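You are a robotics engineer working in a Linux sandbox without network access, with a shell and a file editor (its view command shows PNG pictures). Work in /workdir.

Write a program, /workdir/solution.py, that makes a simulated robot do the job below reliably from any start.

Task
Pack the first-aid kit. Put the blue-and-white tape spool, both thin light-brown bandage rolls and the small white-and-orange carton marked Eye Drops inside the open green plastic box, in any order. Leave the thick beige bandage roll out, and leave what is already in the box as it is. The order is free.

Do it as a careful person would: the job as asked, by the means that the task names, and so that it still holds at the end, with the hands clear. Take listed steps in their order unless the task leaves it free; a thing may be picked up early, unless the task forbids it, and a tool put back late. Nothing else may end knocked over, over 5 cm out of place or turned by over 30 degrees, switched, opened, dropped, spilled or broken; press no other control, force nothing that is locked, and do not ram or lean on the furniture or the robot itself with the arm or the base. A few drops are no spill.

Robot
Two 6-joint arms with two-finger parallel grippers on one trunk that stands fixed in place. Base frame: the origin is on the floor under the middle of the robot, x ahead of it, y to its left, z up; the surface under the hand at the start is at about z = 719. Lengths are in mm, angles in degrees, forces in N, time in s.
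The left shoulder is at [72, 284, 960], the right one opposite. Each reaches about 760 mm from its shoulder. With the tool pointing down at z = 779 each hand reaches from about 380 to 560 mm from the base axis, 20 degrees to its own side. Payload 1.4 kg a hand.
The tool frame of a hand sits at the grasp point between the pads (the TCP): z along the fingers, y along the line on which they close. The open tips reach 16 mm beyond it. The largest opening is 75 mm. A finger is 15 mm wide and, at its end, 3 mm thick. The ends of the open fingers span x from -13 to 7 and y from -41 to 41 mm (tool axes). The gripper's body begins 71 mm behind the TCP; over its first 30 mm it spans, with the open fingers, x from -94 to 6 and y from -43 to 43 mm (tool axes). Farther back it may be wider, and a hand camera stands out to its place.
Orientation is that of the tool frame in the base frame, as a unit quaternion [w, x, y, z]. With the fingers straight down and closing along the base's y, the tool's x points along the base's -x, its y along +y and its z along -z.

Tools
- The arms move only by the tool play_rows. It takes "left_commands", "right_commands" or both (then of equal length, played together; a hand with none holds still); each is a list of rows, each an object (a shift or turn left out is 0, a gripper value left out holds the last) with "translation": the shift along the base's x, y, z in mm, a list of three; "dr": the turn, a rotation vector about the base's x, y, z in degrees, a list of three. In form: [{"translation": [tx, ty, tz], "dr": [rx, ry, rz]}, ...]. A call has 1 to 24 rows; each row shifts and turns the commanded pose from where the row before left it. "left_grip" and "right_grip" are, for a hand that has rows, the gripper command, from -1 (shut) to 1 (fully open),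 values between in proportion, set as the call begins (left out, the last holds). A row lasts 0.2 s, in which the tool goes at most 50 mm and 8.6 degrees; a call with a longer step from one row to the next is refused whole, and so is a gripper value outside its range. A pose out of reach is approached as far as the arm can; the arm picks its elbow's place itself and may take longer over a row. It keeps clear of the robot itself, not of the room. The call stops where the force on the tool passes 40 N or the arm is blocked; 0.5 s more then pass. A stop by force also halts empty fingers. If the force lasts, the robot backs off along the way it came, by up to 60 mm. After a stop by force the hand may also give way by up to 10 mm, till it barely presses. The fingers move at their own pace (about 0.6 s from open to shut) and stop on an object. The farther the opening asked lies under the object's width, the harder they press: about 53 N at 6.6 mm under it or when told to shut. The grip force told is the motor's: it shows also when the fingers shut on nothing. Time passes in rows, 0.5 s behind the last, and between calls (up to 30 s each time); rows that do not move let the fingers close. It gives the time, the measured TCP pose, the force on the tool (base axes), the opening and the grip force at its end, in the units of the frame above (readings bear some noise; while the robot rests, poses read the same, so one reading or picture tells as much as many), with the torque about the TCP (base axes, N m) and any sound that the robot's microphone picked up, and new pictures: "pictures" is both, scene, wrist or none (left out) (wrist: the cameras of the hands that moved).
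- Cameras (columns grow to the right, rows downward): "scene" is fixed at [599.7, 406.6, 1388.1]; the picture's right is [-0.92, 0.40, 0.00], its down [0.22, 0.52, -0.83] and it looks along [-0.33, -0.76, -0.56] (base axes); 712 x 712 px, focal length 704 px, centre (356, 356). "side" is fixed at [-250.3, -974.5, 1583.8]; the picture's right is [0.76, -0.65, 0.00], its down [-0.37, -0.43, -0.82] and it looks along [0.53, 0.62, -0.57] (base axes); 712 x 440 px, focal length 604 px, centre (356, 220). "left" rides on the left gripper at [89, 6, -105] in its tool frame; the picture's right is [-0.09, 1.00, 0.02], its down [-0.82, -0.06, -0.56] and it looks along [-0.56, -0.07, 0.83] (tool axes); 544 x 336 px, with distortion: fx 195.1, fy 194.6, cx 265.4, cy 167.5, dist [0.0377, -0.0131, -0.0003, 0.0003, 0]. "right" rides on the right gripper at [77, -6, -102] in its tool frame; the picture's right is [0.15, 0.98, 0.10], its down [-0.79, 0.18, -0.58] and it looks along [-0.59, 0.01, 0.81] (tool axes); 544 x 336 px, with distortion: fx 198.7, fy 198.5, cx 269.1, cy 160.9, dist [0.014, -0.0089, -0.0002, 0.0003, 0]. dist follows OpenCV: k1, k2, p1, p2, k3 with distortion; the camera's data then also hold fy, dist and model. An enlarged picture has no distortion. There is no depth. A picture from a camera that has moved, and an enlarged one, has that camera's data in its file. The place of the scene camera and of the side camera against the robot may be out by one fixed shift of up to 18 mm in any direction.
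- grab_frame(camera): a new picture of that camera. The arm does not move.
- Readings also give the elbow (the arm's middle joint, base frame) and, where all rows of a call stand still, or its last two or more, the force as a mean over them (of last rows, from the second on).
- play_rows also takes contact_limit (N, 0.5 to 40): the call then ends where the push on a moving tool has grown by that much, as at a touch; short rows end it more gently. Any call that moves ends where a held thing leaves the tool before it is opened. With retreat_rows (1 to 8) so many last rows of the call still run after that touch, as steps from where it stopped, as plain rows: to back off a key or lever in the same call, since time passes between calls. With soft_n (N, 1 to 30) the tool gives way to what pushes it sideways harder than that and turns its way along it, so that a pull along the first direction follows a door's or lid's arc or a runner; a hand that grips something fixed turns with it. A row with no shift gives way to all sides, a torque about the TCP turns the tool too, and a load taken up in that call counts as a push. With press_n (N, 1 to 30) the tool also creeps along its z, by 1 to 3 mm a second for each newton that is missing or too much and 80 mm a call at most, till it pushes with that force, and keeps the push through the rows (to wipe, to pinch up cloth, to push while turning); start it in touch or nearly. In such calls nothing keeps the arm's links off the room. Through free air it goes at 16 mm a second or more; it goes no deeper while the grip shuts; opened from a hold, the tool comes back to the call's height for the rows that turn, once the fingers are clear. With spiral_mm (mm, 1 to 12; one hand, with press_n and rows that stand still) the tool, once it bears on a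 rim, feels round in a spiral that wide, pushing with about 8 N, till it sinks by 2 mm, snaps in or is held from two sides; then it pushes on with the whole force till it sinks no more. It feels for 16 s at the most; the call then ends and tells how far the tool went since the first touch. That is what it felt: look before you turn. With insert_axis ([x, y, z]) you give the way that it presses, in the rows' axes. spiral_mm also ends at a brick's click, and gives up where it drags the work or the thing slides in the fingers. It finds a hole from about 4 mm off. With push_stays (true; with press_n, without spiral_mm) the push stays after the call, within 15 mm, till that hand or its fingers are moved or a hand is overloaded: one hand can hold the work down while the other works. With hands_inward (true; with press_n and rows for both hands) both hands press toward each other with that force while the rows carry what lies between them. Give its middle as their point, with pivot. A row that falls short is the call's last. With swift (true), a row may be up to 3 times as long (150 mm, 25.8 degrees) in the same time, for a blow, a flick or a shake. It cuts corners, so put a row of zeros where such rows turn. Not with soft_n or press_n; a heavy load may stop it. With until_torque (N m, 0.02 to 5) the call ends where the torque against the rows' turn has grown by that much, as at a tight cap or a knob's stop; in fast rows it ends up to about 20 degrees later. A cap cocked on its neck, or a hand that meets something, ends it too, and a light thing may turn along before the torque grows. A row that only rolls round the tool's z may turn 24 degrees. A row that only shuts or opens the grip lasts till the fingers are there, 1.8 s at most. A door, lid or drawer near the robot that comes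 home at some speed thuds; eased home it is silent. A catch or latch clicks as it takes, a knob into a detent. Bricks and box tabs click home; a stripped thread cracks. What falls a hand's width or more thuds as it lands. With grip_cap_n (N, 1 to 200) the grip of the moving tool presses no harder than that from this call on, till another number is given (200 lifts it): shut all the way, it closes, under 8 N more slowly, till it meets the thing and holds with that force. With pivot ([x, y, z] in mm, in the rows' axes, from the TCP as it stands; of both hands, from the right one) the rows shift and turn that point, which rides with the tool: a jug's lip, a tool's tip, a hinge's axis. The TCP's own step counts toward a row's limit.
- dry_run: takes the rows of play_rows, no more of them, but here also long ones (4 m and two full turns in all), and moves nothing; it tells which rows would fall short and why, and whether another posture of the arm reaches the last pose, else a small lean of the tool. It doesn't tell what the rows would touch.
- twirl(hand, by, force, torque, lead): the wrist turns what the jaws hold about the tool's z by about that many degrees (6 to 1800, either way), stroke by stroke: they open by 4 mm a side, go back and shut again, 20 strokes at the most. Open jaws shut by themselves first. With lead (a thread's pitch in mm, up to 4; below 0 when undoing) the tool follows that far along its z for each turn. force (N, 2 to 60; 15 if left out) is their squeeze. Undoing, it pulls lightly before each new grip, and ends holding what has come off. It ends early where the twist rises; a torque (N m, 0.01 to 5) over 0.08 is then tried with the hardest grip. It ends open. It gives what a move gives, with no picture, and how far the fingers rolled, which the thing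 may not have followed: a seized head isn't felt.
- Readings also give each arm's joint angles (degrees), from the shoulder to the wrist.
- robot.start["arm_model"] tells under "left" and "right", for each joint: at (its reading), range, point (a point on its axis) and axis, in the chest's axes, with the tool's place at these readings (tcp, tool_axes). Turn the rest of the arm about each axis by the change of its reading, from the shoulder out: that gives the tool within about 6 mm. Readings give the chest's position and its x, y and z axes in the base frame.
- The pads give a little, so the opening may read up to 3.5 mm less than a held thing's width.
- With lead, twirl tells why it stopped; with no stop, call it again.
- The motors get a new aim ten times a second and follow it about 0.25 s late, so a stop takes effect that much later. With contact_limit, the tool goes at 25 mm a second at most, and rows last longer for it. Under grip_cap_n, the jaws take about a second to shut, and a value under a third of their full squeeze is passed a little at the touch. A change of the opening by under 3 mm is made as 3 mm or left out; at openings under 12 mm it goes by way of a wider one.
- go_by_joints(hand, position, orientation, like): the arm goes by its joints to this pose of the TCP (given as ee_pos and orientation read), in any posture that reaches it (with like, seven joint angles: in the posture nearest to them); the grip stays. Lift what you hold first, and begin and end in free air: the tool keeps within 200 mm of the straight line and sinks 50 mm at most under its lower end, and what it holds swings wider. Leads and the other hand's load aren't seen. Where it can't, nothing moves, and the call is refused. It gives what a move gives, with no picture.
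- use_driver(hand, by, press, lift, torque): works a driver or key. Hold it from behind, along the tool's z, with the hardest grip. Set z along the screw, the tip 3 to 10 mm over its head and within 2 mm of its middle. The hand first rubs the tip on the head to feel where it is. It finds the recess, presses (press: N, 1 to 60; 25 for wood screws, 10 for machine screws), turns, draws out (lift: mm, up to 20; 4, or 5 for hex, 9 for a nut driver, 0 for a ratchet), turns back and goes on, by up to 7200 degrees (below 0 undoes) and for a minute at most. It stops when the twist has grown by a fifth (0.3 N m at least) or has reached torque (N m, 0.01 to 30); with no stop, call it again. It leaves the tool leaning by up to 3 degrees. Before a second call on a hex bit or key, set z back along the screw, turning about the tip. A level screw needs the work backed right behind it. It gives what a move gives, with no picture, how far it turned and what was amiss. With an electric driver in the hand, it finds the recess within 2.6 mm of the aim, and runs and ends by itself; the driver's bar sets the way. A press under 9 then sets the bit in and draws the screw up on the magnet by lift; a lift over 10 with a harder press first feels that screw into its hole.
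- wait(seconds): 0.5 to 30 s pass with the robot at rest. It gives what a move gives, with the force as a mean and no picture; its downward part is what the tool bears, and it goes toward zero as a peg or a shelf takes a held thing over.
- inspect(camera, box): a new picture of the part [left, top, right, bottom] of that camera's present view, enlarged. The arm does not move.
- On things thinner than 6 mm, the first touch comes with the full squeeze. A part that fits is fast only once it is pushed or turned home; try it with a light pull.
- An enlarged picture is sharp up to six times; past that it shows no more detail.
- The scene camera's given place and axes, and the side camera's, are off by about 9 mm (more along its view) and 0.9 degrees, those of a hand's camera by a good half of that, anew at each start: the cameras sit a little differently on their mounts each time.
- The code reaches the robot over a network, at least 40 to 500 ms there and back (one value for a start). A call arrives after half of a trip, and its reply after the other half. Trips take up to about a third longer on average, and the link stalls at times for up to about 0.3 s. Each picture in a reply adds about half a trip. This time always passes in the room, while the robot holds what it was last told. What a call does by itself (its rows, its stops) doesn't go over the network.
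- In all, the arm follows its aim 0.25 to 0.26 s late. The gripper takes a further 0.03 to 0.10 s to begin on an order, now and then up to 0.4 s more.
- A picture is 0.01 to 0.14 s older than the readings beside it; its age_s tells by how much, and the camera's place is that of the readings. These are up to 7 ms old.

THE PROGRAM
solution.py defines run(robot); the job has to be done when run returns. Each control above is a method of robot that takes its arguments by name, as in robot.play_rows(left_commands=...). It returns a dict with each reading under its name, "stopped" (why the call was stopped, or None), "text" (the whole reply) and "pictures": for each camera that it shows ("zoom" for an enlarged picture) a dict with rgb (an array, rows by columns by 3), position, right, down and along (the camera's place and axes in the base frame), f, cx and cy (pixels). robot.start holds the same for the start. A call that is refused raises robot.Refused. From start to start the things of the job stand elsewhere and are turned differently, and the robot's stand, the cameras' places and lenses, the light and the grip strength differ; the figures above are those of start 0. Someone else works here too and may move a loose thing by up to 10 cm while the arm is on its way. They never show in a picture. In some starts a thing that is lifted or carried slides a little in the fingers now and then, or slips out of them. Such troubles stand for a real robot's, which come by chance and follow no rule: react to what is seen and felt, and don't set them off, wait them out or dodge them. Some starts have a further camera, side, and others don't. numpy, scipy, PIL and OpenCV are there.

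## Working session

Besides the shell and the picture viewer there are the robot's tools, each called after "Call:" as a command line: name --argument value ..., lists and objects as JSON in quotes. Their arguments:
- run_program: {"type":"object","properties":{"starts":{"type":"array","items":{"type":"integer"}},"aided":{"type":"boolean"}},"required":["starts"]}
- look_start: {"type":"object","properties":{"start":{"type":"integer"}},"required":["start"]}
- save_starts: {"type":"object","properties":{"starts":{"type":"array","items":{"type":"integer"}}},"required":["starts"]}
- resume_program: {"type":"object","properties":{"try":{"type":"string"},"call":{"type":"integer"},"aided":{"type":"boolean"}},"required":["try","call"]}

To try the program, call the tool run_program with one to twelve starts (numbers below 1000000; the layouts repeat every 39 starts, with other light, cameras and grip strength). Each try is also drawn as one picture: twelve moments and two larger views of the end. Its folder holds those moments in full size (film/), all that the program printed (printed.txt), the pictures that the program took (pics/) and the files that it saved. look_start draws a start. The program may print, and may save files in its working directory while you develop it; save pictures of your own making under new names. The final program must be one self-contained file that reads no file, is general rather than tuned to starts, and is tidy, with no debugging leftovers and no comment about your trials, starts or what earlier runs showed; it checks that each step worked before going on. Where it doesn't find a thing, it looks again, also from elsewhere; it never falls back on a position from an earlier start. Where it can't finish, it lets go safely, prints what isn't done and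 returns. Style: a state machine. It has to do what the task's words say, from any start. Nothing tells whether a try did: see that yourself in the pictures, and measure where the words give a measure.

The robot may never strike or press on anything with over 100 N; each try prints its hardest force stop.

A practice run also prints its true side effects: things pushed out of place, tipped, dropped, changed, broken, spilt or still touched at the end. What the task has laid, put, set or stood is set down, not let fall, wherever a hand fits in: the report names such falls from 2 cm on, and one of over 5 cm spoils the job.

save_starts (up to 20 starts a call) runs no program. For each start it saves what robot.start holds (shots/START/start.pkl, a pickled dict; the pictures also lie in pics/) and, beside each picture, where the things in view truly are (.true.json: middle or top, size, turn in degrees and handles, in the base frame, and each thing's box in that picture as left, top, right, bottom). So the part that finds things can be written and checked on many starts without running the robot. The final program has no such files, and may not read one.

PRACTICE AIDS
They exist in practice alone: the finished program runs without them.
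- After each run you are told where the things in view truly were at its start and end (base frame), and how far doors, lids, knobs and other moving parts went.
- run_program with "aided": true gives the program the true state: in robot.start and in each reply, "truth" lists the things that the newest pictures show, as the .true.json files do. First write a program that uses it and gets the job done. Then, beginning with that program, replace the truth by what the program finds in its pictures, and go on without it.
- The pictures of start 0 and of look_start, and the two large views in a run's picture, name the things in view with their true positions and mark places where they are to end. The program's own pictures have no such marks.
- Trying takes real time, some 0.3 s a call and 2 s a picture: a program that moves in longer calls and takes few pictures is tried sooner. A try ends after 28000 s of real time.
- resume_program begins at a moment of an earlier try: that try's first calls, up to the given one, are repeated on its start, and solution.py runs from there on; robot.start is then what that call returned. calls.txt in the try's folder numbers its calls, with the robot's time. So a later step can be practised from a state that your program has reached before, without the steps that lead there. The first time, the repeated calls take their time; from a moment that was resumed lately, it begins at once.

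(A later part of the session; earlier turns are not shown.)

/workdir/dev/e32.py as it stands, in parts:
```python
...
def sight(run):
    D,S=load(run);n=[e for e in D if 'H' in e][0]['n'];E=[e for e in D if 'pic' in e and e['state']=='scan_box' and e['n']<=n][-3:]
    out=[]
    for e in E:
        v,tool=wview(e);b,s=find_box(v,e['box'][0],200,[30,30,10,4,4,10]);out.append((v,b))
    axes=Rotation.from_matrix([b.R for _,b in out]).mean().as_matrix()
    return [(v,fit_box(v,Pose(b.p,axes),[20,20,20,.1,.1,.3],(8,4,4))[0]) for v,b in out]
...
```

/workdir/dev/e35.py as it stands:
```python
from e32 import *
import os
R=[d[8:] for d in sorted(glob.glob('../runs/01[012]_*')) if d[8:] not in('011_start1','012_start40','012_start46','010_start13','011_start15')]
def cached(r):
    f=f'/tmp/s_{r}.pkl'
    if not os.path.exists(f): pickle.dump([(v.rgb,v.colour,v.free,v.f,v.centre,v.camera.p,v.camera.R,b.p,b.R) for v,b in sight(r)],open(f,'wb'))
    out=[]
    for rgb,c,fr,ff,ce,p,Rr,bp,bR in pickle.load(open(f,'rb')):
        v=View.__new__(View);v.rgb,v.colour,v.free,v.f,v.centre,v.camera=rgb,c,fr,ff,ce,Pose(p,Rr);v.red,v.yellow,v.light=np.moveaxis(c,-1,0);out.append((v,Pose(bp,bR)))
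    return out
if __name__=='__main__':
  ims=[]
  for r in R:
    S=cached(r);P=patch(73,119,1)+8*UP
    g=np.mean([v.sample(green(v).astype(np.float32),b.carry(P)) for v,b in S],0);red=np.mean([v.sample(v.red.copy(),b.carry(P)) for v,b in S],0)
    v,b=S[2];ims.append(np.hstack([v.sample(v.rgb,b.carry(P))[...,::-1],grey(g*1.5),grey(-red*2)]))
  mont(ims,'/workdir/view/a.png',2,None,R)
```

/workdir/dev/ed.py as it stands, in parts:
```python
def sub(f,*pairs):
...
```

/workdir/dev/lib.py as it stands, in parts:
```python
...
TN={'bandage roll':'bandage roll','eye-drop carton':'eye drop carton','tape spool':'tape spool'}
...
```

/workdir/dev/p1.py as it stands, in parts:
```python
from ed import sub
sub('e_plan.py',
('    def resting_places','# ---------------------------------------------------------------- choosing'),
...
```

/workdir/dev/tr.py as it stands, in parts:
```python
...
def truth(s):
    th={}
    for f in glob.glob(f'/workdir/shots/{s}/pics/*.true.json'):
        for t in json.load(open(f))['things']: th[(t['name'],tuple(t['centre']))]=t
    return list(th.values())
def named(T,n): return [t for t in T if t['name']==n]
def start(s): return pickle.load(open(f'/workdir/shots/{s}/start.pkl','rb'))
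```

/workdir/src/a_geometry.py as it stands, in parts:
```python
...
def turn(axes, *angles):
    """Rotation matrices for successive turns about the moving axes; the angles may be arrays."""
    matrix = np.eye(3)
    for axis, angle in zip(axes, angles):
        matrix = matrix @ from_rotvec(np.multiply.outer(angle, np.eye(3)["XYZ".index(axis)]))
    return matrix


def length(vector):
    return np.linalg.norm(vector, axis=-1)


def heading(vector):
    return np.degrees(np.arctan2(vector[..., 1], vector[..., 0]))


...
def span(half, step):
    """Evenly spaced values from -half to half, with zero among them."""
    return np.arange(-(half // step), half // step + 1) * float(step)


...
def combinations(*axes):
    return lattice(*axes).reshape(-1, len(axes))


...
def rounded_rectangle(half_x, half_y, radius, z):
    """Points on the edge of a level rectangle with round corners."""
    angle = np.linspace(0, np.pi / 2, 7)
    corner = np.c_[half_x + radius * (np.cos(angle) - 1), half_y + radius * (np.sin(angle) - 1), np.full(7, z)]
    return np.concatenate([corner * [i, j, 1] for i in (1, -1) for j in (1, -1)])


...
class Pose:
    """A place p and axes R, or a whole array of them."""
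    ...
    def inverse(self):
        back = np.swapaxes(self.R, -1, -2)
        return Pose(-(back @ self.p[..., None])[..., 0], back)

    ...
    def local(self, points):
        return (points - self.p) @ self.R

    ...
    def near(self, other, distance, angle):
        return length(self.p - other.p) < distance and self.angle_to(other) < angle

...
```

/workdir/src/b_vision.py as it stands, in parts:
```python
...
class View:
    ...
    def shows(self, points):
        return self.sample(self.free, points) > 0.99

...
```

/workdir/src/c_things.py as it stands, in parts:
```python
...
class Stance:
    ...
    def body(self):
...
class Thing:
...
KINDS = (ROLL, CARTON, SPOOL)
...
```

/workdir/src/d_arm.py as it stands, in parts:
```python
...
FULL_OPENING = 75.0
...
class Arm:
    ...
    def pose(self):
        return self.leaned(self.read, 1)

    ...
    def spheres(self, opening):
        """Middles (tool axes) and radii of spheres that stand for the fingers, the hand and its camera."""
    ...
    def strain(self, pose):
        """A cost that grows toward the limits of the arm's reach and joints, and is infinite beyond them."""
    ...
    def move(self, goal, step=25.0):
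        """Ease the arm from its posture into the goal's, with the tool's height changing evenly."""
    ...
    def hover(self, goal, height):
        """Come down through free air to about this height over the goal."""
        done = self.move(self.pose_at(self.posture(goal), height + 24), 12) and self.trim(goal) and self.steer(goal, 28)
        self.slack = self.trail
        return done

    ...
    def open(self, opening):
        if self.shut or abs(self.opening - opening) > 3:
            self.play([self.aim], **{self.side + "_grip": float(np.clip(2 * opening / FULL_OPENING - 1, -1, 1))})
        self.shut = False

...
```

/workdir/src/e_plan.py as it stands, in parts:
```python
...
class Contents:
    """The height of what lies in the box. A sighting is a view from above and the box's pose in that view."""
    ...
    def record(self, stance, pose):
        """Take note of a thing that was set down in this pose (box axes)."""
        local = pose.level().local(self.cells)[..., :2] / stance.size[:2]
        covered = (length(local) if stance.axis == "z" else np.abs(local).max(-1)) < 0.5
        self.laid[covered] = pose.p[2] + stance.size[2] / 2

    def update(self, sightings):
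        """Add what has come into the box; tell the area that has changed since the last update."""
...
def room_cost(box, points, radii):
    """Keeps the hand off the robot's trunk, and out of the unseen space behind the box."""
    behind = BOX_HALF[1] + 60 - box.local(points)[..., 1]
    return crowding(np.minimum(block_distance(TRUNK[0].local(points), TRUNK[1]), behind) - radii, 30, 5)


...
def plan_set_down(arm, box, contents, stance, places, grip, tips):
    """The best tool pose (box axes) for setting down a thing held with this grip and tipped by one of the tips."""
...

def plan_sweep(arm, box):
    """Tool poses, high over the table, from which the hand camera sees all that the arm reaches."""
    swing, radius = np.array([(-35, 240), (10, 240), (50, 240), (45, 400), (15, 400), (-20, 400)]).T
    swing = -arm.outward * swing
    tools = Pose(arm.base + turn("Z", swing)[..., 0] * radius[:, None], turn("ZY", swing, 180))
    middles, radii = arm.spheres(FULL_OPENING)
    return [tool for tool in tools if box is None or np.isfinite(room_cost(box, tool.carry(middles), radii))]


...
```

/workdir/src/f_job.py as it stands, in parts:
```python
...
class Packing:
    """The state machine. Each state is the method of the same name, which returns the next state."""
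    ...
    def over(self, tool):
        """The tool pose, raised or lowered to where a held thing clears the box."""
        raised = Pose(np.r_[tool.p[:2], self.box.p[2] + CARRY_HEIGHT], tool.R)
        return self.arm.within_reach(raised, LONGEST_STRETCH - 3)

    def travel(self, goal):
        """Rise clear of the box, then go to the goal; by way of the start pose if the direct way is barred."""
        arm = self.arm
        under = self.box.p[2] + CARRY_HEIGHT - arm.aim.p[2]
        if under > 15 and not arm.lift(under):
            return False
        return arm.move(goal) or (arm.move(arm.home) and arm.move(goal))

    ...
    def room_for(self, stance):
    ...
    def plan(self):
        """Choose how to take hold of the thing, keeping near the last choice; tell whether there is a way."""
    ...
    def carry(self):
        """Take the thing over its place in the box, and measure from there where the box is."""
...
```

```bash
cd /workdir; cat src/f_job.py; cat src/z_debug.py; cat dev/build.sh
```

```text
# ---------------------------------------------------------------- the job

NOMINAL_TABLE = np.array([450.0, 0, 719])
ORBITS = ((8, 0), (0, -12), (-8, 0))
MOST_TRIES = 10     # attempts and searches for one thing
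MOST_STEPS = 300
SPLAY = np.array([5.0, -3, 0])      # how the soft arm gives way as it sets a thing down, outward and sideways
AWKWARD = 115.0     # cost of a grip from which it may pay to drag the thing nearer first


class State(Enum):
    SURVEY = auto()
    SEEK_BOX = auto()
    SWEEP = auto()
    SCAN_BOX = auto()
    CHOOSE = auto()
    APPROACH = auto()
    AIM = auto()
    DRAG = auto()
    GRASP = auto()
    CARRY = auto()
    CHECK_BOX = auto()
    SET_DOWN = auto()
    PUT_BACK = auto()
    FINISH = auto()


class Packing:
    """The state machine. Each state is the method of the same name, which returns the next state."""

    def __init__(self, robot):
        self.robot = robot
        self.arm, self.idle = Arm(robot, "right"), Arm(robot, "left")
        self.box = None             # level pose of the box
        self.contents = None
        self.viewpoints = []        # tool poses from which the box is scanned where it now stands
        self.room = {}              # stance -> its resting places in the box, and the cost of each pitch of the fingers
        self.leads = []             # things seen outside the box, still to be looked at closely
        self.missing = {kind: kind.count for kind in KINDS}
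        self.tries = dict.fromkeys(KINDS, 0)
        self.searches = 0           # surveys and sweeps since a thing was last packed
        self.visits = Counter()     # how often each state was entered since a thing was last chosen
        self.thing = None           # the chosen thing
        self.neighbours = []
        self.hold = None
        self.bumps = []             # tool poses that were not reached since a thing was last packed
        self.carried = False        # whether it has been lifted, and so may be in the box
        self.target = None          # the tool pose in which it is set down, in box axes
        self.goal = None            # the same pose in the base frame

    def run(self):
        state = State.SURVEY
        for _ in range(MOST_STEPS):
            if state is State.FINISH:
                break
            self.visits[state] += 1
            state = getattr(self, state.name.lower())()
        self.finish()

    # ---- helpers

    def over(self, tool):
        """The tool pose, raised or lowered to where a held thing clears the box."""
        raised = Pose(np.r_[tool.p[:2], self.box.p[2] + CARRY_HEIGHT], tool.R)
        return self.arm.within_reach(raised, LONGEST_STRETCH - 3)

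    def travel(self, goal):
        """Rise clear of the box, then go to the goal; by way of the start pose if the direct way is barred."""
        arm = self.arm
        under = self.box.p[2] + CARRY_HEIGHT - arm.aim.p[2]
        if under > 15 and not arm.lift(under):
            return False
        return arm.move(goal) or (arm.move(arm.home) and arm.move(goal))

    def holding(self):
        return self.carried and self.arm.shut and self.arm.opening > 0.5 * self.thing.stance.size[1]

    def let_go(self):
        self.arm.ease_off()
        self.arm.open(self.thing.stance.size[1] + 10)

    def relocate(self, box):
        self.box, self.viewpoints = box, []

    def add_lead(self, thing):
        for lead in self.leads:
            if lead.kind is thing.kind and length(lead.pose.p - thing.pose.p) < 30:
                lead.score = max(lead.score, thing.score) + 0.1
                return
        self.leads.append(thing)

    def try_again(self):
        self.tries[self.thing.kind] += 1
        self.add_lead(self.thing)
        return State.CHOOSE

    def count_packed(self):
        self.missing[self.thing.kind] = max(self.missing[self.thing.kind] - 1, 0)
        self.tries[self.thing.kind] = self.searches = 0
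        self.carried, self.bumps = False, []

    def room_for(self, stance):
        if stance not in self.room:
            places = self.contents.resting_places(stance)
            costs = [plan_set_down(self.arm, self.box, self.contents, stance, places, grip_pose(pitch), [0])[1]
                     for pitch in PITCHES]
            tipping = 0.05 * (PITCHES[:, None] - PITCHES) ** 2
            self.room[stance] = places, np.minimum((costs + tipping).min(1), 300)
            self.note("pitch costs", np.round(costs))  #DBG
        return self.room[stance]

    def bias(self, tools):
        """Favours tool poses like the last chosen one, and shuns those in which the hand has met something."""
        cost = sum(40 * ramp(tools.angle_to(bump), 25, 5) for bump in self.bumps)
        return cost + (0.15 * np.minimum(tools.angle_to(self.hold.tool), 40) if self.hold else 0)

    def grasps(self, shift):
        """The ways to grip the chosen thing, were it shifted by this much."""
        ways = replace(self.thing, pose=self.thing.pose.shifted(shift)).ways()
        holds = [plan_grasp(self.arm, self.box, way, self.neighbours, self.bias, self.room_for(way.stance)[1])
                 for way in ways]
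        return [hold for hold in holds if hold]

    def drags(self, shifts):
        """The ways to drag the chosen thing, each charged with the cost of the grip that it leads to."""
        holds = [plan_drag(self.arm, self.box, self.thing, self.neighbours, self.bias, shift) for shift in shifts]
        for hold in filter(None, holds):
            hold.cost += min((grasp.cost for grasp in self.grasps(1.5 * hold.drag)), default=3 * AWKWARD)
            yield hold

    def plan(self):
        """Choose how to take hold of the thing, keeping near the last choice; tell whether there is a way."""
        last, holds = self.hold, self.grasps(0)
        offset = self.thing.pose.p - self.arm.base
        if last and not last.grip:
            holds += self.drags([last.drag])
        elif length(offset[:2]) > LONGEST_STRETCH and all(hold.cost > AWKWARD for hold in holds):
            holds += self.drags(-DRAG_LENGTH * turn("Z", heading(offset) + span(50, 25))[..., 0])
        self.hold = min(holds, key=lambda hold: hold.cost + 25 * bool(last and bool(hold.grip) != bool(last.grip)),
                        default=None)
        if self.hold:
            self.thing = self.hold.thing
        self.note("grasp", self.hold and ([round(h.cost) for h in holds], self.thing.stance.size[1], 180 - to_rotvec(self.hold.grip.R)[1].round() % 360 if self.hold.grip else self.hold.drag, self.hold.tool.p, self.arm.posture(self.hold.tool)[1:5].round()))  #DBG
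        return self.hold is not None

    # ---- states

    def survey(self):
        """Find the box and the things with the fixed cameras; after the first time, with the arm out of the way."""
        pictures = {name: picture for name, picture in self.robot.start["pictures"].items()
                    if name in ("scene", "side")}
        if self.box:
            self.travel(self.arm.home)
            pictures = {name: self.robot.grab_frame(camera=name)["pictures"][name] for name in pictures}
        views = [View(picture) for picture in pictures.values()]
        finds = [find_box(view, NOMINAL_TABLE, 700, [30, 30, 1, 1, 1, 10]) for view in views]
        best, support = max(finds, key=lambda found: found[1])
        if support > BOX_SURE and not (self.viewpoints and length(best.p - self.box.p) < 70):
            self.relocate(mean_pose([box for box, _ in finds if box and box.near(best, 70, 6)]).level())
        if not self.box:
            return State.SEEK_BOX
        self.leads = []
        for view, (box, support) in zip(views, finds):
            box = box.level() if support > BOX_SURE else self.box
            balance_on_table(view, box)
            for kind in KINDS:
                for thing in loose_things(view, box, kind, box.carry(np.array([0, -170.0, 0])), 450, 1):
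                    thing.pose = thing.pose.shifted(self.box.p - box.p)
                    self.add_lead(thing)
        if self.viewpoints:
            return State.CHOOSE
        if not self.contents:
            places = np.array([self.box.p] + [lead.pose.p for lead in self.leads if lead.score > SURE])
            self.arm, self.idle = sorted((self.arm, self.idle), key=lambda arm: length(places - arm.base).max())
        self.idle.move(plan_parking(self.idle, self.box))
        return State.CHECK_BOX

    def seek_box(self):
        """Look for the box with the hand camera."""
        for pose in plan_sweep(self.arm, None):
            self.arm.move(pose)
            box, support = find_box(self.arm.look(), NOMINAL_TABLE, 700, [30, 30, 10, 4, 4, 10])
            if support > BOX_SURE:
                self.relocate(box.level())
                return State.SURVEY
        return State.FINISH

    def sweep(self):
        """Look for the missing things with the hand camera."""
        self.leads = [lead for lead in self.leads if lead.score > SURE]
        for pose in plan_sweep(self.arm, self.box):
            self.travel(pose)
            view = balance_on_table(self.arm.look(), self.box)
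            for kind in filter(self.missing.get, KINDS):
                for thing in loose_things(view, self.box, kind, pose.carry(np.array([-60.0, 0, 0])), 260, 4):
                    self.add_lead(thing)
        return State.CHOOSE

    def scan_box(self):
        """Measure the box and its contents with the hand camera, and see whether the carried thing has joined them."""
        arm, sightings = self.arm, []
        if self.visits[State.SCAN_BOX] > 6:
            return State.FINISH
        self.viewpoints = self.viewpoints or plan_views(arm, self.box, ORBITS)
        for pose in self.viewpoints:
            self.travel(pose)
            arm.open(FULL_OPENING)
            view = arm.look()
            box, support = find_box(view, self.box.p, 200, [30, 30, 10, 4, 4, 10])
            self.note("scan", support, box and (box.p, to_rotvec(box.R @ self.box.R.T)))  #DBG
            if support > BOX_SURE and length(box.p - self.box.p) > 40:
                self.relocate(box.level())
                return State.SCAN_BOX
            if support > BOX_SURE:
                sightings.append((view, box))
                tool = arm.read
        if len(sightings) < 2:
            self.viewpoints = []
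            return State.SURVEY
        axes = mean_pose([box for _, box in sightings]).R
        sightings = [(view, fit_box(view, Pose(box.p, axes), [20, 20, 20, 0.1, 0.1, 0.3], (8, 4, 4))[0])
                     for view, box in sightings]
        box = arm.align(sightings[-1][1], tool, sightings[-1][1].level().R)
        self.contents = self.contents or Contents(sightings)
        self.box, self.room = box, {}
        gain = self.contents.update(sightings)
        self.note("gain", gain)  #DBG
        if self.carried:
            self.carried = False
            if gain < 0.25 * self.thing.stance.size[:2].prod():
                return self.try_again()
            self.count_packed()
        return State.CHOOSE

    def choose(self):
        """Pick the next lead, or search for one. When all is packed, one more survey shows if anything is left."""
        doubtful = LIKELY if self.searches else SURE
        leads = [lead for lead in self.leads if lead.score > (doubtful if self.missing[lead.kind] else SURE + 0.15)]
        kinds = [kind for kind in KINDS
                 if self.tries[kind] < MOST_TRIES and (self.missing[kind] or any(lead.kind is kind for lead in leads))]
        if not kinds:
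            self.searches += 1
            return State.SURVEY if self.searches == 1 else State.FINISH
        kind = min(kinds, key=lambda kind: self.tries[kind] // 4)
        leads = [lead for lead in leads if lead.kind is kind]
        if not leads:
            self.tries[kind] += 2
            self.searches += 1
            return State.SURVEY if self.searches % 2 else State.SWEEP
        self.thing = max(leads, key=lambda lead: lead.score)
        self.leads.remove(self.thing)
        self.visits.clear()
        self.neighbours, self.hold = [], None
        return State.APPROACH

    def approach(self):
        """Hover over the thing and find it with the hand camera, till the hand is over the place where it is."""
        if self.visits[State.APPROACH] > 6 or not self.plan():
            return State.CHOOSE
        above, old = self.over(self.hold.tool), self.thing
        arrived = self.travel(above)
        self.arm.open(FULL_OPENING)
        view = balance_on_table(self.arm.look(), self.box)
        finds = [thing for kind in KINDS for thing in loose_things(view, self.box, kind, old.pose.p, 140, 4)]
        self.note("finds", [(t.kind.name[0], round(t.score, 2), t.pose.p, heading(t.pose.R[:, 0]).round()) for t in finds if t.kind is old.kind])  #DBG
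        finds = [thing for thing in finds if thing.score > SURE]
        alike = [thing for thing in finds if thing.kind is old.kind]
        if not alike:
            return State.CHOOSE
        self.thing = max(alike, key=lambda thing: thing.score - length(thing.pose.p - old.pose.p) / 400)
        self.neighbours = [thing for thing in finds if length((thing.pose.p - self.thing.pose.p)[:2]) > 24]
        if not self.plan():
            return State.CHOOSE
        return State.AIM if arrived and above.near(self.over(self.hold.tool), 20, 15) else State.APPROACH

    def aim(self):
        """Look once more from just over the thing, to see that it is still there, and exactly where."""
        arm, thing, planned = self.arm, self.thing, self.hold.tool
        if not arm.hover(planned, thing.stance.size[2] + 16):
            self.bumps.append(planned)
            return self.try_again()
        pose, support = refine(balance_on_table(arm.look(), self.box), thing)
        self.note("refine", support, thing.pose.local(pose.p), to_rotvec(thing.pose.R.T @ pose.R))  #DBG
        if support > 0.45 and length(pose.p - thing.pose.p) < 12:
            thing.pose = pose
        elif self.visits[State.AIM] == 1:
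            return State.APPROACH
        if not self.plan() or not self.hold.tool.near(planned, 25, 20):
            return State.APPROACH
        return State.GRASP if self.hold.grip else State.DRAG

    def drag(self):
        """Lay the shut fingertips on a thing that is too far off to be gripped, and draw it nearer."""
        arm, tool = self.arm, self.hold.tool
        arm.open(0)
        if arm.trim(tool) and arm.lower(tool, 10, 9):
            arm.lower(tool, -10, 4)
            self.note("at drag", arm.read.p - tool.p)  #DBG
            arm.look()  #DBG
            arm.move(arm.leaned(arm.aim, 1).shifted(self.hold.drag), step=3)
            arm.look()  #DBG
        return self.try_again()

    def grasp(self):
        """Lower the open fingers round the thing and shut them; their opening tells whether they hold it."""
        arm, thing, tool = self.arm, self.thing, self.hold.tool
        arm.open(approach_opening(thing.stance))
        if arm.trim(tool):
            arm.lower(tool, 0, 9)
        self.note("at grasp", arm.read.p - tool.p)  #DBG
        if length(arm.read.p - tool.p) > 9:
            self.bumps.append(tool)
            return self.try_again()
        arm.close(thing.kind.squeeze)
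        if abs(arm.opening + 2 - thing.stance.size[1]) > 6:
            arm.open(max(approach_opening(thing.stance), arm.opening + 12))
            return self.try_again()
        self.carried = True
        self.leads = [lead for lead in self.leads if length(lead.pose.p - thing.pose.p) > 25]
        return State.CARRY

    def carry(self):
        """Take the thing over its place in the box, and measure from there where the box is."""
        arm, stance, grip = self.arm, self.thing.stance, self.hold.grip
        places, _ = self.room_for(stance)
        self.target, _ = plan_set_down(arm, self.box, self.contents, stance, places, grip, span(30, 6))
        if self.target is None or self.visits[State.CARRY] > 5:
            return State.PUT_BACK
        self.note("set down", _, (self.target @ grip.inverse()).p, Rotation.from_matrix((self.target @ grip.inverse()).R).as_euler("ZXY", True).round(), self.arm.posture(self.box @ self.target)[1:5].round())  #DBG
        arrived = self.travel(self.over(self.box @ self.target))
        if not self.holding():
            return State.SCAN_BOX
        if not arrived:
            return State.CARRY
        view = arm.look()
        view.hide((arm.pose @ grip.inverse()).carry(1.2 * stance.body()))
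        box, support = refit_box(view, self.box)
        self.note("refit", support, box.p - self.box.p, to_rotvec(box.R @ self.box.R.T))  #DBG
        if support < 2 * BOX_SURE and not self.visits[State.CHECK_BOX]:
            return State.CHECK_BOX
        if support < BOX_SURE:
            box = self.box
        way = self.target.p - box.local(arm.read.p)
        splay = turn("Z", heading(arm.read.p - arm.base)) @ SPLAY
        self.goal = Pose(arm.read.p + box.level().R @ way - splay, box.R @ self.target.R)
        return State.SET_DOWN

    def check_box(self):
        """Draw back to where the whole box shows, and see whether it stands elsewhere than thought."""
        for pose in plan_views(self.arm, self.box, [(0, -6)]):
            self.travel(pose)
            box, support = find_box(self.arm.look(), self.box.p, 200, [30, 30, 10, 4, 4, 10])
            self.note("check", support, box and (box.p - self.box.p, to_rotvec(box.R @ self.box.R.T)))  #DBG
            if support < BOX_SURE:
                continue
            if not self.contents and box.near(self.box, 60, 10):
                # The fixed cameras tell turns better than the hand does, and the hand camera tells places better.
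                box = self.arm.align(box, self.arm.read, self.box.R)
                for lead in self.leads:
                    lead.pose = lead.pose.shifted(box.p - self.box.p)
            self.relocate(box.level())
        return State.CARRY if self.holding() else State.SCAN_BOX

    def set_down(self):
        """Lower the thing till something bears it, and let go if that is about where it was meant to rest."""
        arm, goal = self.arm, self.goal
        if arm.hover(goal, self.box.p[2] + BOX_HEIGHT + 42 - goal.p[2]) and arm.lower(goal, 10, 12):
            arm.lower(goal, -35, 5)
        self.note("touch", arm.slack, arm.read.p - goal.p)  #DBG
        arm.look()  #DBG
        if not self.holding():
            return State.SCAN_BOX
        reached = self.target.shifted((arm.read.p - goal.p) @ self.box.R)
        if reached.p[2] > self.target.p[2] + 22:
            places, costs = self.room_for(self.thing.stance)[0]
            costs += 30 * ramp(length(places.p - self.target.p), 50, 20)
            return State.CARRY
        self.contents.record(self.thing.stance, reached @ self.hold.grip.inverse())
        self.let_go()
        self.count_packed()
        return State.SCAN_BOX

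    def put_back(self):
        """Set a thing that can't be packed down where it was taken from."""
        tool = self.hold.tool
        self.travel(self.over(tool))
        self.arm.hover(tool, 50)
        self.arm.lower(tool, -20, 5)
        self.let_go()
        return State.SCAN_BOX

    def finish(self):
        """Clear the hand, and tell what is not done."""
        if self.holding():
            self.put_back()
        if self.box:
            self.travel(self.arm.home)
        else:
            print("The green box was not found.")
        for kind in filter(self.missing.get, KINDS):
            print(f"Not packed: {self.missing[kind]} x {kind.name}")


def run(robot):
    Packing(robot).run()
import pickle, time, traceback
np.set_printoptions(precision=1, suppress=True, linewidth=250, floatmode='fixed', legacy='1.25')
LOG = []
def say(*a):
    print(*[round(float(x), 2) if isinstance(x, (float, np.floating)) else x for x in a], file=open('log.txt', 'a'))
Packing.note = lambda self, *a: say('   #', *a)
class Spy:
    def __init__(s, r): s.r = r; s.start = r.start; s.Refused = r.Refused; s.job = None; s.n = 0; s.state = ''
    def __getattr__(s, name):
        def call(**kw):
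            r = getattr(s.r, name)(**kw); s.n += 1; j = s.job
            if name == 'play_rows':
                h = 'left' if 'left_commands' in kw else 'right'; a = j.arm if j.arm.side == h else j.idle
                extra = [l for l in r['text'].split('\n') if l and not l.startswith(('left_', 'right_', 't:', 'chest', 'truth', 'left joints', 'right joints', 'stopped in'))]
                say(f"  {s.n} {h[0]} t={r['t']} n={len(kw[h+'_commands'])} p={np.array(r[h+'_ee_pos'])} lag={a.aim.p-r[h+'_ee_pos']} F={np.array(r[h+'_ft_force'])} o={r[h+'_opening']} g={r[h+'_gripper_force']}",
                    *[f'{k}={v:.2f}' for k, v in kw.items() if 'commands' not in k], ('STOP ' + str(r['stopped'])) if r['stopped'] else '', ' | '.join(extra)[:400])
                LOG.append(dict(n=s.n, state=s.state, side=h, q=r[h+'_joint angles'], aim=(a.aim.p, a.aim.R), p=r[h+'_ee_pos'], F=r[h+'_ft_force']))
            for cam, pic in (r.get('pictures') or {}).items():
                say(f'  {s.n} picture {cam}')
                P = lambda x: None if x is None else (x.p.copy(), x.R.copy())
                LOG.append(dict(n=s.n, state=s.state, cam=cam, pic=pic, truth=r.get('truth'), eye=P(j.arm.eye), mount=P(j.arm.mount), lean=j.arm.lean.copy(), open=j.arm.opening,
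                                box=P(j.box), kind=j.thing and j.thing.kind.name, stance=j.thing and j.thing.stance.size, thing=j.thing and P(j.thing.pose), grip=P(j.hold and j.hold.grip)))
            return r
        return call
def _wrap(name):
    f = getattr(Packing, name, None)
    def g(self):
        self.robot.state = name; t = time.process_time(); say('==', name, self.thing.kind.name if self.thing else '')
        r = f(self)
        if name == 'scan_box' and self.contents: say('   # lean', self.arm.lean, 'box', self.box.p); LOG.append(dict(n=self.robot.n, state='map', H=self.contents.heights, G=self.contents.ground))
        if name == 'survey': say('   # leads', [(t.kind.name[:4], round(t.score, 2), t.pose.p) for t in self.leads])
        say('   cpu', time.process_time() - t)
        return r
    setattr(Packing, name, g)
for _s in State: _wrap(_s.name.lower())
NO_SIDE = True
def run(robot):
    if NO_SIDE: robot.start['pictures'].pop('side', None)
    spy = Spy(robot); spy.job = Packing(spy)
    try: spy.job.run()
    except Exception: say(traceback.format_exc()); print(traceback.format_exc()[-600:])
    pickle.dump(dict(log=LOG, start={k: v for k, v in robot.start.items()}), open('log.pkl', 'wb'))
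#!/bin/bash
cd /workdir
python - "$1" <<'PY'
import glob,sys
dbg=sys.argv[1]=='debug'
s='\n\n\n'.join(open(f).read().strip('\n') for f in sorted(glob.glob('src/[a-z]_*.py' if dbg else 'src/[a-y]_*.py')))+'\n'
if not dbg: s=''.join(l for l in s.splitlines(True) if '#DBG' not in l)
compile(s,'solution.py','exec');open('solution.py','w').write(s);print(s.count('\n'),'lines')
PY
```

```bash
cd /workdir/dev; ls; cat lib.py ds.py e8.py res.py fx.py ed.py show.py; ls ../runs | tail -30
```

```text
brief.sh
build.sh
ds.py
e1.py
e10.py
e11.py
e12.py
e13.py
e14.py
e15.py
e16.py
e17.py
e18.py
e19.py
e2.py
e20.py
e21.py
e22.py
e23.py
e24.py
e3.py
e30.py
e31.py
e32.py
e33.py
e34.py
e35.py
e36.py
e37.py
e38.py
e39.py
e4.py
e40.py
e41.py
e42.py
e43.py
e5.py
e6.py
e7.py
e8.py
e9.py
ed.py
fx.py
kin.py
lib.py
maps.pkl
mont.py
p1.py
pe.py
rel.py
res.py
show.py
summ.py
t1.py
t10.py
t2.py
t3.py
t4.py
t5.py
t6.py
t7.py
t8.py
t9.py
tr.py
vis0.py
when.py
import glob,sys
sys.path.insert(0,'/workdir/dev')
for _f in sorted(glob.glob('/workdir/src/[a-y]_*.py')): exec(compile(open(_f).read(),_f,'exec'))
from tr import *
from mont import mont
import time,pickle
np.set_printoptions(precision=1,suppress=True,linewidth=200,floatmode='fixed',sign=' ')
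TN={'bandage roll':'bandage roll','eye-drop carton':'eye drop carton','tape spool':'tape spool'}
def draw(v,things,scale=1,box=None):
    im=cv2.resize(np.clip(v.rgb[...,::-1]*(110/np.median(v.rgb)),0,255).astype(np.uint8),None,fx=scale,fy=scale)
    for t in things:
        P=v.outline(t.pose.carry(t.stance.marked),40)[0];U=((v.project(P)+.5)*scale).astype(int)
        for u in U: cv2.circle(im,tuple(u),0,(0,255,255),-1)
        cv2.putText(im,f'{t.kind.name[0]}{t.score:.2f}',tuple(U.max(0)),0,.4,(0,255,0),1)
    if box is not None:
        for u in ((v.project(v.outline(box.carry(LIP),120)[0])+.5)*scale).astype(int): cv2.circle(im,tuple(u),0,(255,0,255),-1)
    return im
def load(run):
    D=pickle.load(open(f'/workdir/runs/{run}/log.pkl','rb'));return D['log'],D['start']
def wview(e):
    """View of a logged wrist picture as the program saw it, and the tool pose"""
    v=View(e['pic']);A=Arm.__new__(Arm);A.side=e['cam'];A.base=np.array([60.,-300 if e['cam']=='right' else 300,960]);A.lean=e['lean'];A.eye=Pose(*e['eye']);A.opening=e['open']
    A.read=v.camera@Pose(*e['mount']).inverse();return A.mounted(v,A.pose),A.pose
KN={k.name:k for k in KINDS}
def grey(a): return cv2.cvtColor(np.clip(a*255,0,255).astype(np.uint8),8)
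# data set of pictures with the true things: (tag, view, box, [true things], table z)
from lib import *
from fx import *
import os
def true_things(T):
    return [Thing(k,k.stances[0],Pose(np.array(t['centre'],float),turn('Z',ang(t)[0]))) for k in KINDS for t in named(T,TN[k.name])]
def hand(states=('approach',),runs='01[1-9]'):
    for d in sorted(glob.glob(f'../runs/{runs}_*')):
        D,S=load(d[8:])
        for e in D:
            if e.get('cam')=='right' and e['state'] in states and e.get('truth'):
                v,tool=wview(e);B=Pose(*e['box']);balance_on_table(v,B)
                yield f"{d[8:11]}/{d[17:]}/{e['n']}",v,B,[t for t in true_things(e['truth']) if beyond_wall(B.local(t.pose.p))>5],e
def fixed(cams=('scene','side')):
    for s in list(range(20))+list(range(39,59)):
        S=start(s)
        for c in cams:
            v=View(S['pictures'][c]);B0=boxpose(truth(s));b,_=find_box(v,B0.p,100,[30,30,1,1,1,10]);b=b.level();balance_on_table(v,b)
            T=true_things(truth(s))
            for t in T:t.pose=t.pose.shifted(b.p-B0.p)
            yield f'{s}/{c}',v,b,T,None
# offline planner check with a logged height map; places the four things in turn
from lib import *
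from e15 import cm
from e35 import R as RR,cached
ims=[]
for s in map(int,sys.argv[1:]):
    C=Contents(cached(RR[s%len(RR)]));C.changed=lambda a,b:C.ground<-1
    T=truth(s);b=named(T,'first-aid box')[0];J=Packing(type('R',(),dict(start=start(s))));J.note=lambda *a:0
    J.box=Pose(np.r_[b['centre'][:2],b['foot_top_z'][0]],turn('Z',b['yaw']));J.contents=C;print(s,end=': ');t0=time.time()
    for k in KINDS:
        for t in named(T,TN[k.name]):
            yaw=t['yaw'] if 'yaw' in t else heading(max(np.diff(t['corners'],axis=0)[:2],key=length))
            J.thing=Thing(k,k.stances[0],Pose(np.array(t['centre']),turn('Z',yaw)));J.hold=None;J.neighbours=[];J.room={}
            if not J.plan(): print(k.name,'NO GRASP',end=' | ');continue
            if not J.hold.grip: print('DRAG',round(J.hold.cost),J.hold.drag,J.arm.posture(J.hold.tool),end=' | ');continue
            S=J.thing.stance;tool,c2=plan_set_down(J.arm,J.box,C,S,J.room_for(S)[0],J.hold.grip,span(30,6))
            if not tool: print('NO PLACE',end=' | ');continue
            o=tool@J.hold.grip.inverse();C.record(S,o);C.update(None);e=Rotation.from_matrix(o.R).as_euler('ZXY',True)
            print(f"{k.name[0]}{S.size[1]:.0f} p{180-to_rotvec(J.hold.grip.R)[1]%360:.0f} c{J.hold.cost-.6*S.size[1]-c2:.0f}+{c2:.0f} ({o.p[0]:.0f},{o.p[1]:.0f},y{e[0]%180:.0f}) l{e[1]:.0f} t{e[2]:.0f}",end=' | ')
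    print(f'{time.time()-t0:.0f}s');ims.append(cm(np.maximum(C.heights,C.tippy*100),(198,122)))
mont(ims,'/workdir/view/a.png',5,None,sys.argv[1:])
# res.py RUNNO : final places of the four things in box axes, from the logged truth
from lib import *
import os,re
for d in sorted(glob.glob(f'/workdir/runs/{sys.argv[1]}_*'),key=lambda d:int(d.split('start')[1])):
    txt=open(d+'/log.txt').read();st=re.findall(r'^== (\w+)',txt,re.M)
    print(os.path.basename(d),''.join(dict(survey='V',sweep='W',scan_box='B',choose=' ',approach='a',grasp='g',carry='c',set_down='s',put_back='P',aim='i',drag='D',check_box='K',seek_box='Q',finish='F').get(s,s) for s in st),'ERR' if 'Traceback' in txt else '')
# fx.py RUNNO : what moved (from logged truth), in box axes
from lib import *
import os
def boxpose(T):
    b=named(T,'first-aid box')[0]
    B=Pose(np.array(b['centre'])-[0,0,37],turn('Z',b['yaw']))
    if B.R[:2,1]@B.p[:2]<0:B.R=B.R@turn('Z',180)
    return B
def merge(es):
    T=[]
    for e in es:
        for t in e['truth']:
            if 'centre' in t and ('yaw' in t or 'corners' in t) and not any(o['name']==t['name'] and length(np.array(o['centre'])-t['centre'])<8 for o in T): T.append(t)
    return T
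def ang(t):
    if 'yaw' in t: return t['yaw'],t['tilt']
    c=np.array(t['corners']);a,b=c[1]-c[0],c[2]-c[1]
    if length(b)>length(a):a=b
    return heading(a),round(abs(np.degrees(np.arcsin(a[2]/length(a)))))
if __name__=='__main__':
  for d in sorted(glob.glob(f'/workdir/runs/{sys.argv[1]}*'),key=lambda d:(d[:18],int(d.split('start')[1]))):
    if not os.path.exists(d+'/log.pkl'):continue
    L=pickle.load(open(d+'/log.pkl','rb'));E=[e for e in [L['start']]+L['log'] if e.get('truth')]
    if not E: continue
    A=merge(E[:4]);Z=merge([e for e in E[::-1] if e.get('state') in('scan_box','survey')][:4]);B=boxpose(Z);out=[];out2=[]
    for t in Z:
        n=t['name'];c=named(A,n)
        if not c: continue
        f=min(c,key=lambda f:length(np.array(t['centre'])-f['centre']));dp=length(np.array(t['centre'])-f['centre'])
        (y0,t0),(y1,t1)=ang(f),ang(t);dy=(y1-y0+90)%180-90
        l=B.local(np.array(t['centre'])).round().astype(int)
        if n in TN.values(): out.append(f"{n[:4]}{str(tuple(l.tolist())).replace(' ','')}y{(y1-heading(B.R[:,0]))%180:.0f}t{t1}"+('' if abs(l[0])<70 and abs(l[1])<115 else ' OUT!'))
        elif dp>2.5 or abs(dy)>4 or abs(t1-t0)>4: out2.append(f"{n}: {dp:.0f}mm y{dy:.0f} t{t1-t0}")
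    print(os.path.basename(d),' '.join(sorted(out)),'|','; '.join(out2))
def sub(f,*pairs):
    p='/workdir/src/'+f;s=open(p).read()
    for a,b in zip(pairs[::2],pairs[1::2]):
        if isinstance(a,tuple):
            i=s.index(a[0]);j=s.index(a[1],i+1) if a[1] else len(s);s=s[:i]+b+s[j:]
        else:
            assert s.count(a)==1,(s.count(a),a);s=s.replace(a,b)
    open(p,'w').write(s)
# show.py RUN COLS WIDTH n... (mN = height map after call N; 'maps' = all last scan views + maps; state names allowed)
from lib import *
D=pickle.load(open(f'/workdir/runs/{sys.argv[1]}/log.pkl','rb'))['log'];ims=[];lab=[]
def bright(rgb): return np.clip(rgb[...,::-1]*max(1,105/np.percentile(rgb,60)),0,255).astype(np.uint8)
def mapim(e):
    p=[x for x in D if 'pic' in x and x['n']<=e['n']][-1];v=View(p['pic']);B=find_box(v,p['box'][0],200,[30,30,10,4,4,10])[0]
    G=B.carry(patch(73,119,.75)+22*UP);o=bright(v.sample(v.rgb,G))
    return np.vstack([o,cv2.resize(cv2.applyColorMap((e['H']*3.4).astype(np.uint8),cv2.COLORMAP_TURBO),o.shape[1::-1],interpolation=0)])
for a in sys.argv[4:]:
    for e in D:
        if 'pic' in e and (a==str(e['n']) or a==e['state']): ims.append(bright(e['pic']['rgb']));lab.append(f"{e['n']} {e['state']}")
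        if 'H' in e and a in('maps',f"m{e['n']}"): ims.append(mapim(e));lab.append(f"map {e['n']}")
mont(ims,'/workdir/view/a.png',int(sys.argv[2]),int(sys.argv[3]),lab)
009_start13
010_start13
010_start4
011_start1
011_start13
011_start15
011_start2
011_start3
011_start5
011_start6
011_start7
012_start10
012_start15
012_start40
012_start46
013_start12
013_start14
013_start15
013_start17
013_start19
013_start2
013_start8
013_start9
014_start15
014_start16
014_start18
014_start41
014_start43
014_start52
014_start54
```

```bash
cd /workdir/dev; python - <<'E'
from ed import sub
sub('e_plan.py','def plan_sweep(arm, box):','''def plan_lookout(arm, box, thing, above):
    """The tool pose over a thing, shifted as little as lets the hand camera see the thing and the table round it."""
    shifts = combinations(span(90, 10), span(90, 10), [0, 25, 50])
    tools = Pose(above.p + shifts, np.tile(above.R, (len(shifts), 1, 1)))
    half = thing.stance.size / 2
    points = thing.pose.carry(np.r_[thing.stance.body(), rounded_rectangle(*half[:2] + 30, 30, 0)])
    middles, radii = arm.spheres(FULL_OPENING)
    costs = (0.1 * length(shifts) + 150 * (1 - arm.sight.shows(tools.inverse().carry(points)).mean(1))
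             + arm.strain(tools) + room_cost(box, tools.carry(middles), radii))
    return tools[costs.argmin()] if np.isfinite(costs.min()) else above


def plan_sweep(arm, box):''')
sub('f_job.py','''        arrived = self.travel(above)
        self.arm.open(FULL_OPENING)''','''        arrived = self.travel(plan_lookout(self.arm, self.box, old, above))
        self.arm.open(FULL_OPENING)''',
'''        if not arm.hover(planned, thing.stance.size[2] + 16):''','''        lined_up = arm.pose.near(self.over(planned), 25, 15) or arm.move(self.over(planned))
        if not (lined_up and arm.hover(planned, thing.stance.size[2] + 16)):''')
E
cat > e44.py <<'E'
# lookout shifts for offline plans
from lib import *
from e35 import R as RR,cached
for s in map(int,sys.argv[1:]):
    C=Contents(cached(RR[s%len(RR)]));C.changed=lambda a,b:C.ground<-1
    T=truth(s);b=named(T,'first-aid box')[0];J=Packing(type('R',(),dict(start=start(s))));J.note=lambda *a:0
    J.box=Pose(np.r_[b['centre'][:2],b['foot_top_z'][0]],turn('Z',b['yaw']));J.contents=C;print(s,end=': ');t0=time.time()
    for k in KINDS:
        for t in named(T,TN[k.name]):
            yaw=t['yaw'] if 'yaw' in t else heading(max(np.diff(t['corners'],axis=0)[:2],key=length))
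            J.thing=Thing(k,k.stances[0],Pose(np.array(t['centre']),turn('Z',yaw)));J.hold=None;J.neighbours=[];J.room={}
            if not J.plan(): print(k.name,'NO GRASP',end=' | ');continue
            a=J.over(J.hold.tool);l=plan_lookout(J.arm,J.box,J.thing,a)
            P=J.thing.pose.carry(rounded_rectangle(*J.thing.stance.size[:2]/2+30,30,0));Q=J.thing.pose.carry(J.thing.stance.body())
            sh=lambda p,P:J.arm.sight.shows(p.local(P)[None]).mean()
            print(f"{k.name[0]} {(l.p-a.p).round().astype(int)} {sh(a,Q):.1f}/{sh(a,P):.1f}>{sh(l,Q):.1f}/{sh(l,P):.1f}",end=' | ')
            if not J.hold.grip: continue
            S=J.thing.stance;tool,c2=plan_set_down(J.arm,J.box,C,S,J.room_for(S)[0],J.hold.grip,span(30,6))
            if not tool: continue
            o=tool@J.hold.grip.inverse();C.record(S,o);C.update(None)
    print(f'{time.time()-t0:.0f}s')
E
nproc; for g in "0 1 2" "13 15 17" "4 7 9" ; do python e44.py $g > /tmp/e44_${g%% *}.txt & done; wait; cat /tmp/e44_*.txt
```

```text
2
0: b [-50 -40   0] 0.5/0.5>1.0/1.0 | b [  0 -10   0] 1.0/0.8>1.0/1.0 | e [  0 -10   0] 1.0/0.8>1.0/1.0 | t [-20  10   0] 1.0/0.8>1.0/1.0 | 14s
1: b [-70 -30   0] 0.5/0.5>1.0/1.0 | b [-30 -30   0] 0.5/0.5>1.0/1.0 | e [ 20 -20   0] 1.0/0.9>1.0/1.0 | t [-40  40   0] 0.5/0.5>1.0/1.0 | 16s
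2: b [ 90  50   0] 0.5/0.5>1.0/0.8 | b [-10   0   0] 1.0/0.9>1.0/1.0 | e [ 10   0   0] 1.0/1.0>1.0/1.0 | t [ 0  0  0] 1.0/1.0>1.0/1.0 | 15s
13: b [-30 -60   0] 0.5/0.5>1.0/1.0 | b [-30 -20   0] 0.7/0.5>1.0/1.0 | e [-20   0   0] 1.0/0.7>1.0/1.0 | t [-30 -10   0] 0.9/0.6>1.0/1.0 | 17s
15: b [-30 -50   0] 0.5/0.5>1.0/1.0 | b [  0 -10   0] 1.0/0.8>1.0/1.0 | e [-20 -40   0] 0.6/0.5>1.0/1.0 | t [-20  20  25] 1.0/0.7>1.0/1.0 | 22s
17: b [-50 -60   0] 0.5/0.5>1.0/1.0 | b [-20 -20   0] 1.0/0.6>1.0/1.0 | e [-10 -40   0] 0.8/0.5>1.0/1.0 | t [-70  30   0] 0.2/0.4>1.0/1.0 | 9s
4: b [-10 -40   0] 0.6/0.5>1.0/1.0 | b [-10 -40   0] 0.6/0.5>1.0/1.0 | e [-20  20   0] 0.8/0.6>1.0/1.0 | t [-40  30   0] 0.8/0.6>1.0/1.0 | 13s
7: b [-60 -50   0] 0.5/0.5>1.0/1.0 | b [-10 -10   0] 1.0/0.7>1.0/1.0 | e [-20   0   0] 1.0/0.7>1.0/1.0 | t [-40  30   0] 0.6/0.5>1.0/1.0 | 12s
9: b [-40 -70   0] 0.5/0.5>1.0/1.0 | b [  0 -20   0] 1.0/0.7>1.0/1.0 | e [-40   0   0] 0.6/0.5>1.0/1.0 | t [-60  20   0] 0.4/0.5>1.0/1.0 | 13s
```

```bash
cd /workdir; sed -i 's/^NO_SIDE = True/NO_SIDE = False/' src/z_debug.py; dev/build.sh debug
```

```text
1471 lines
```

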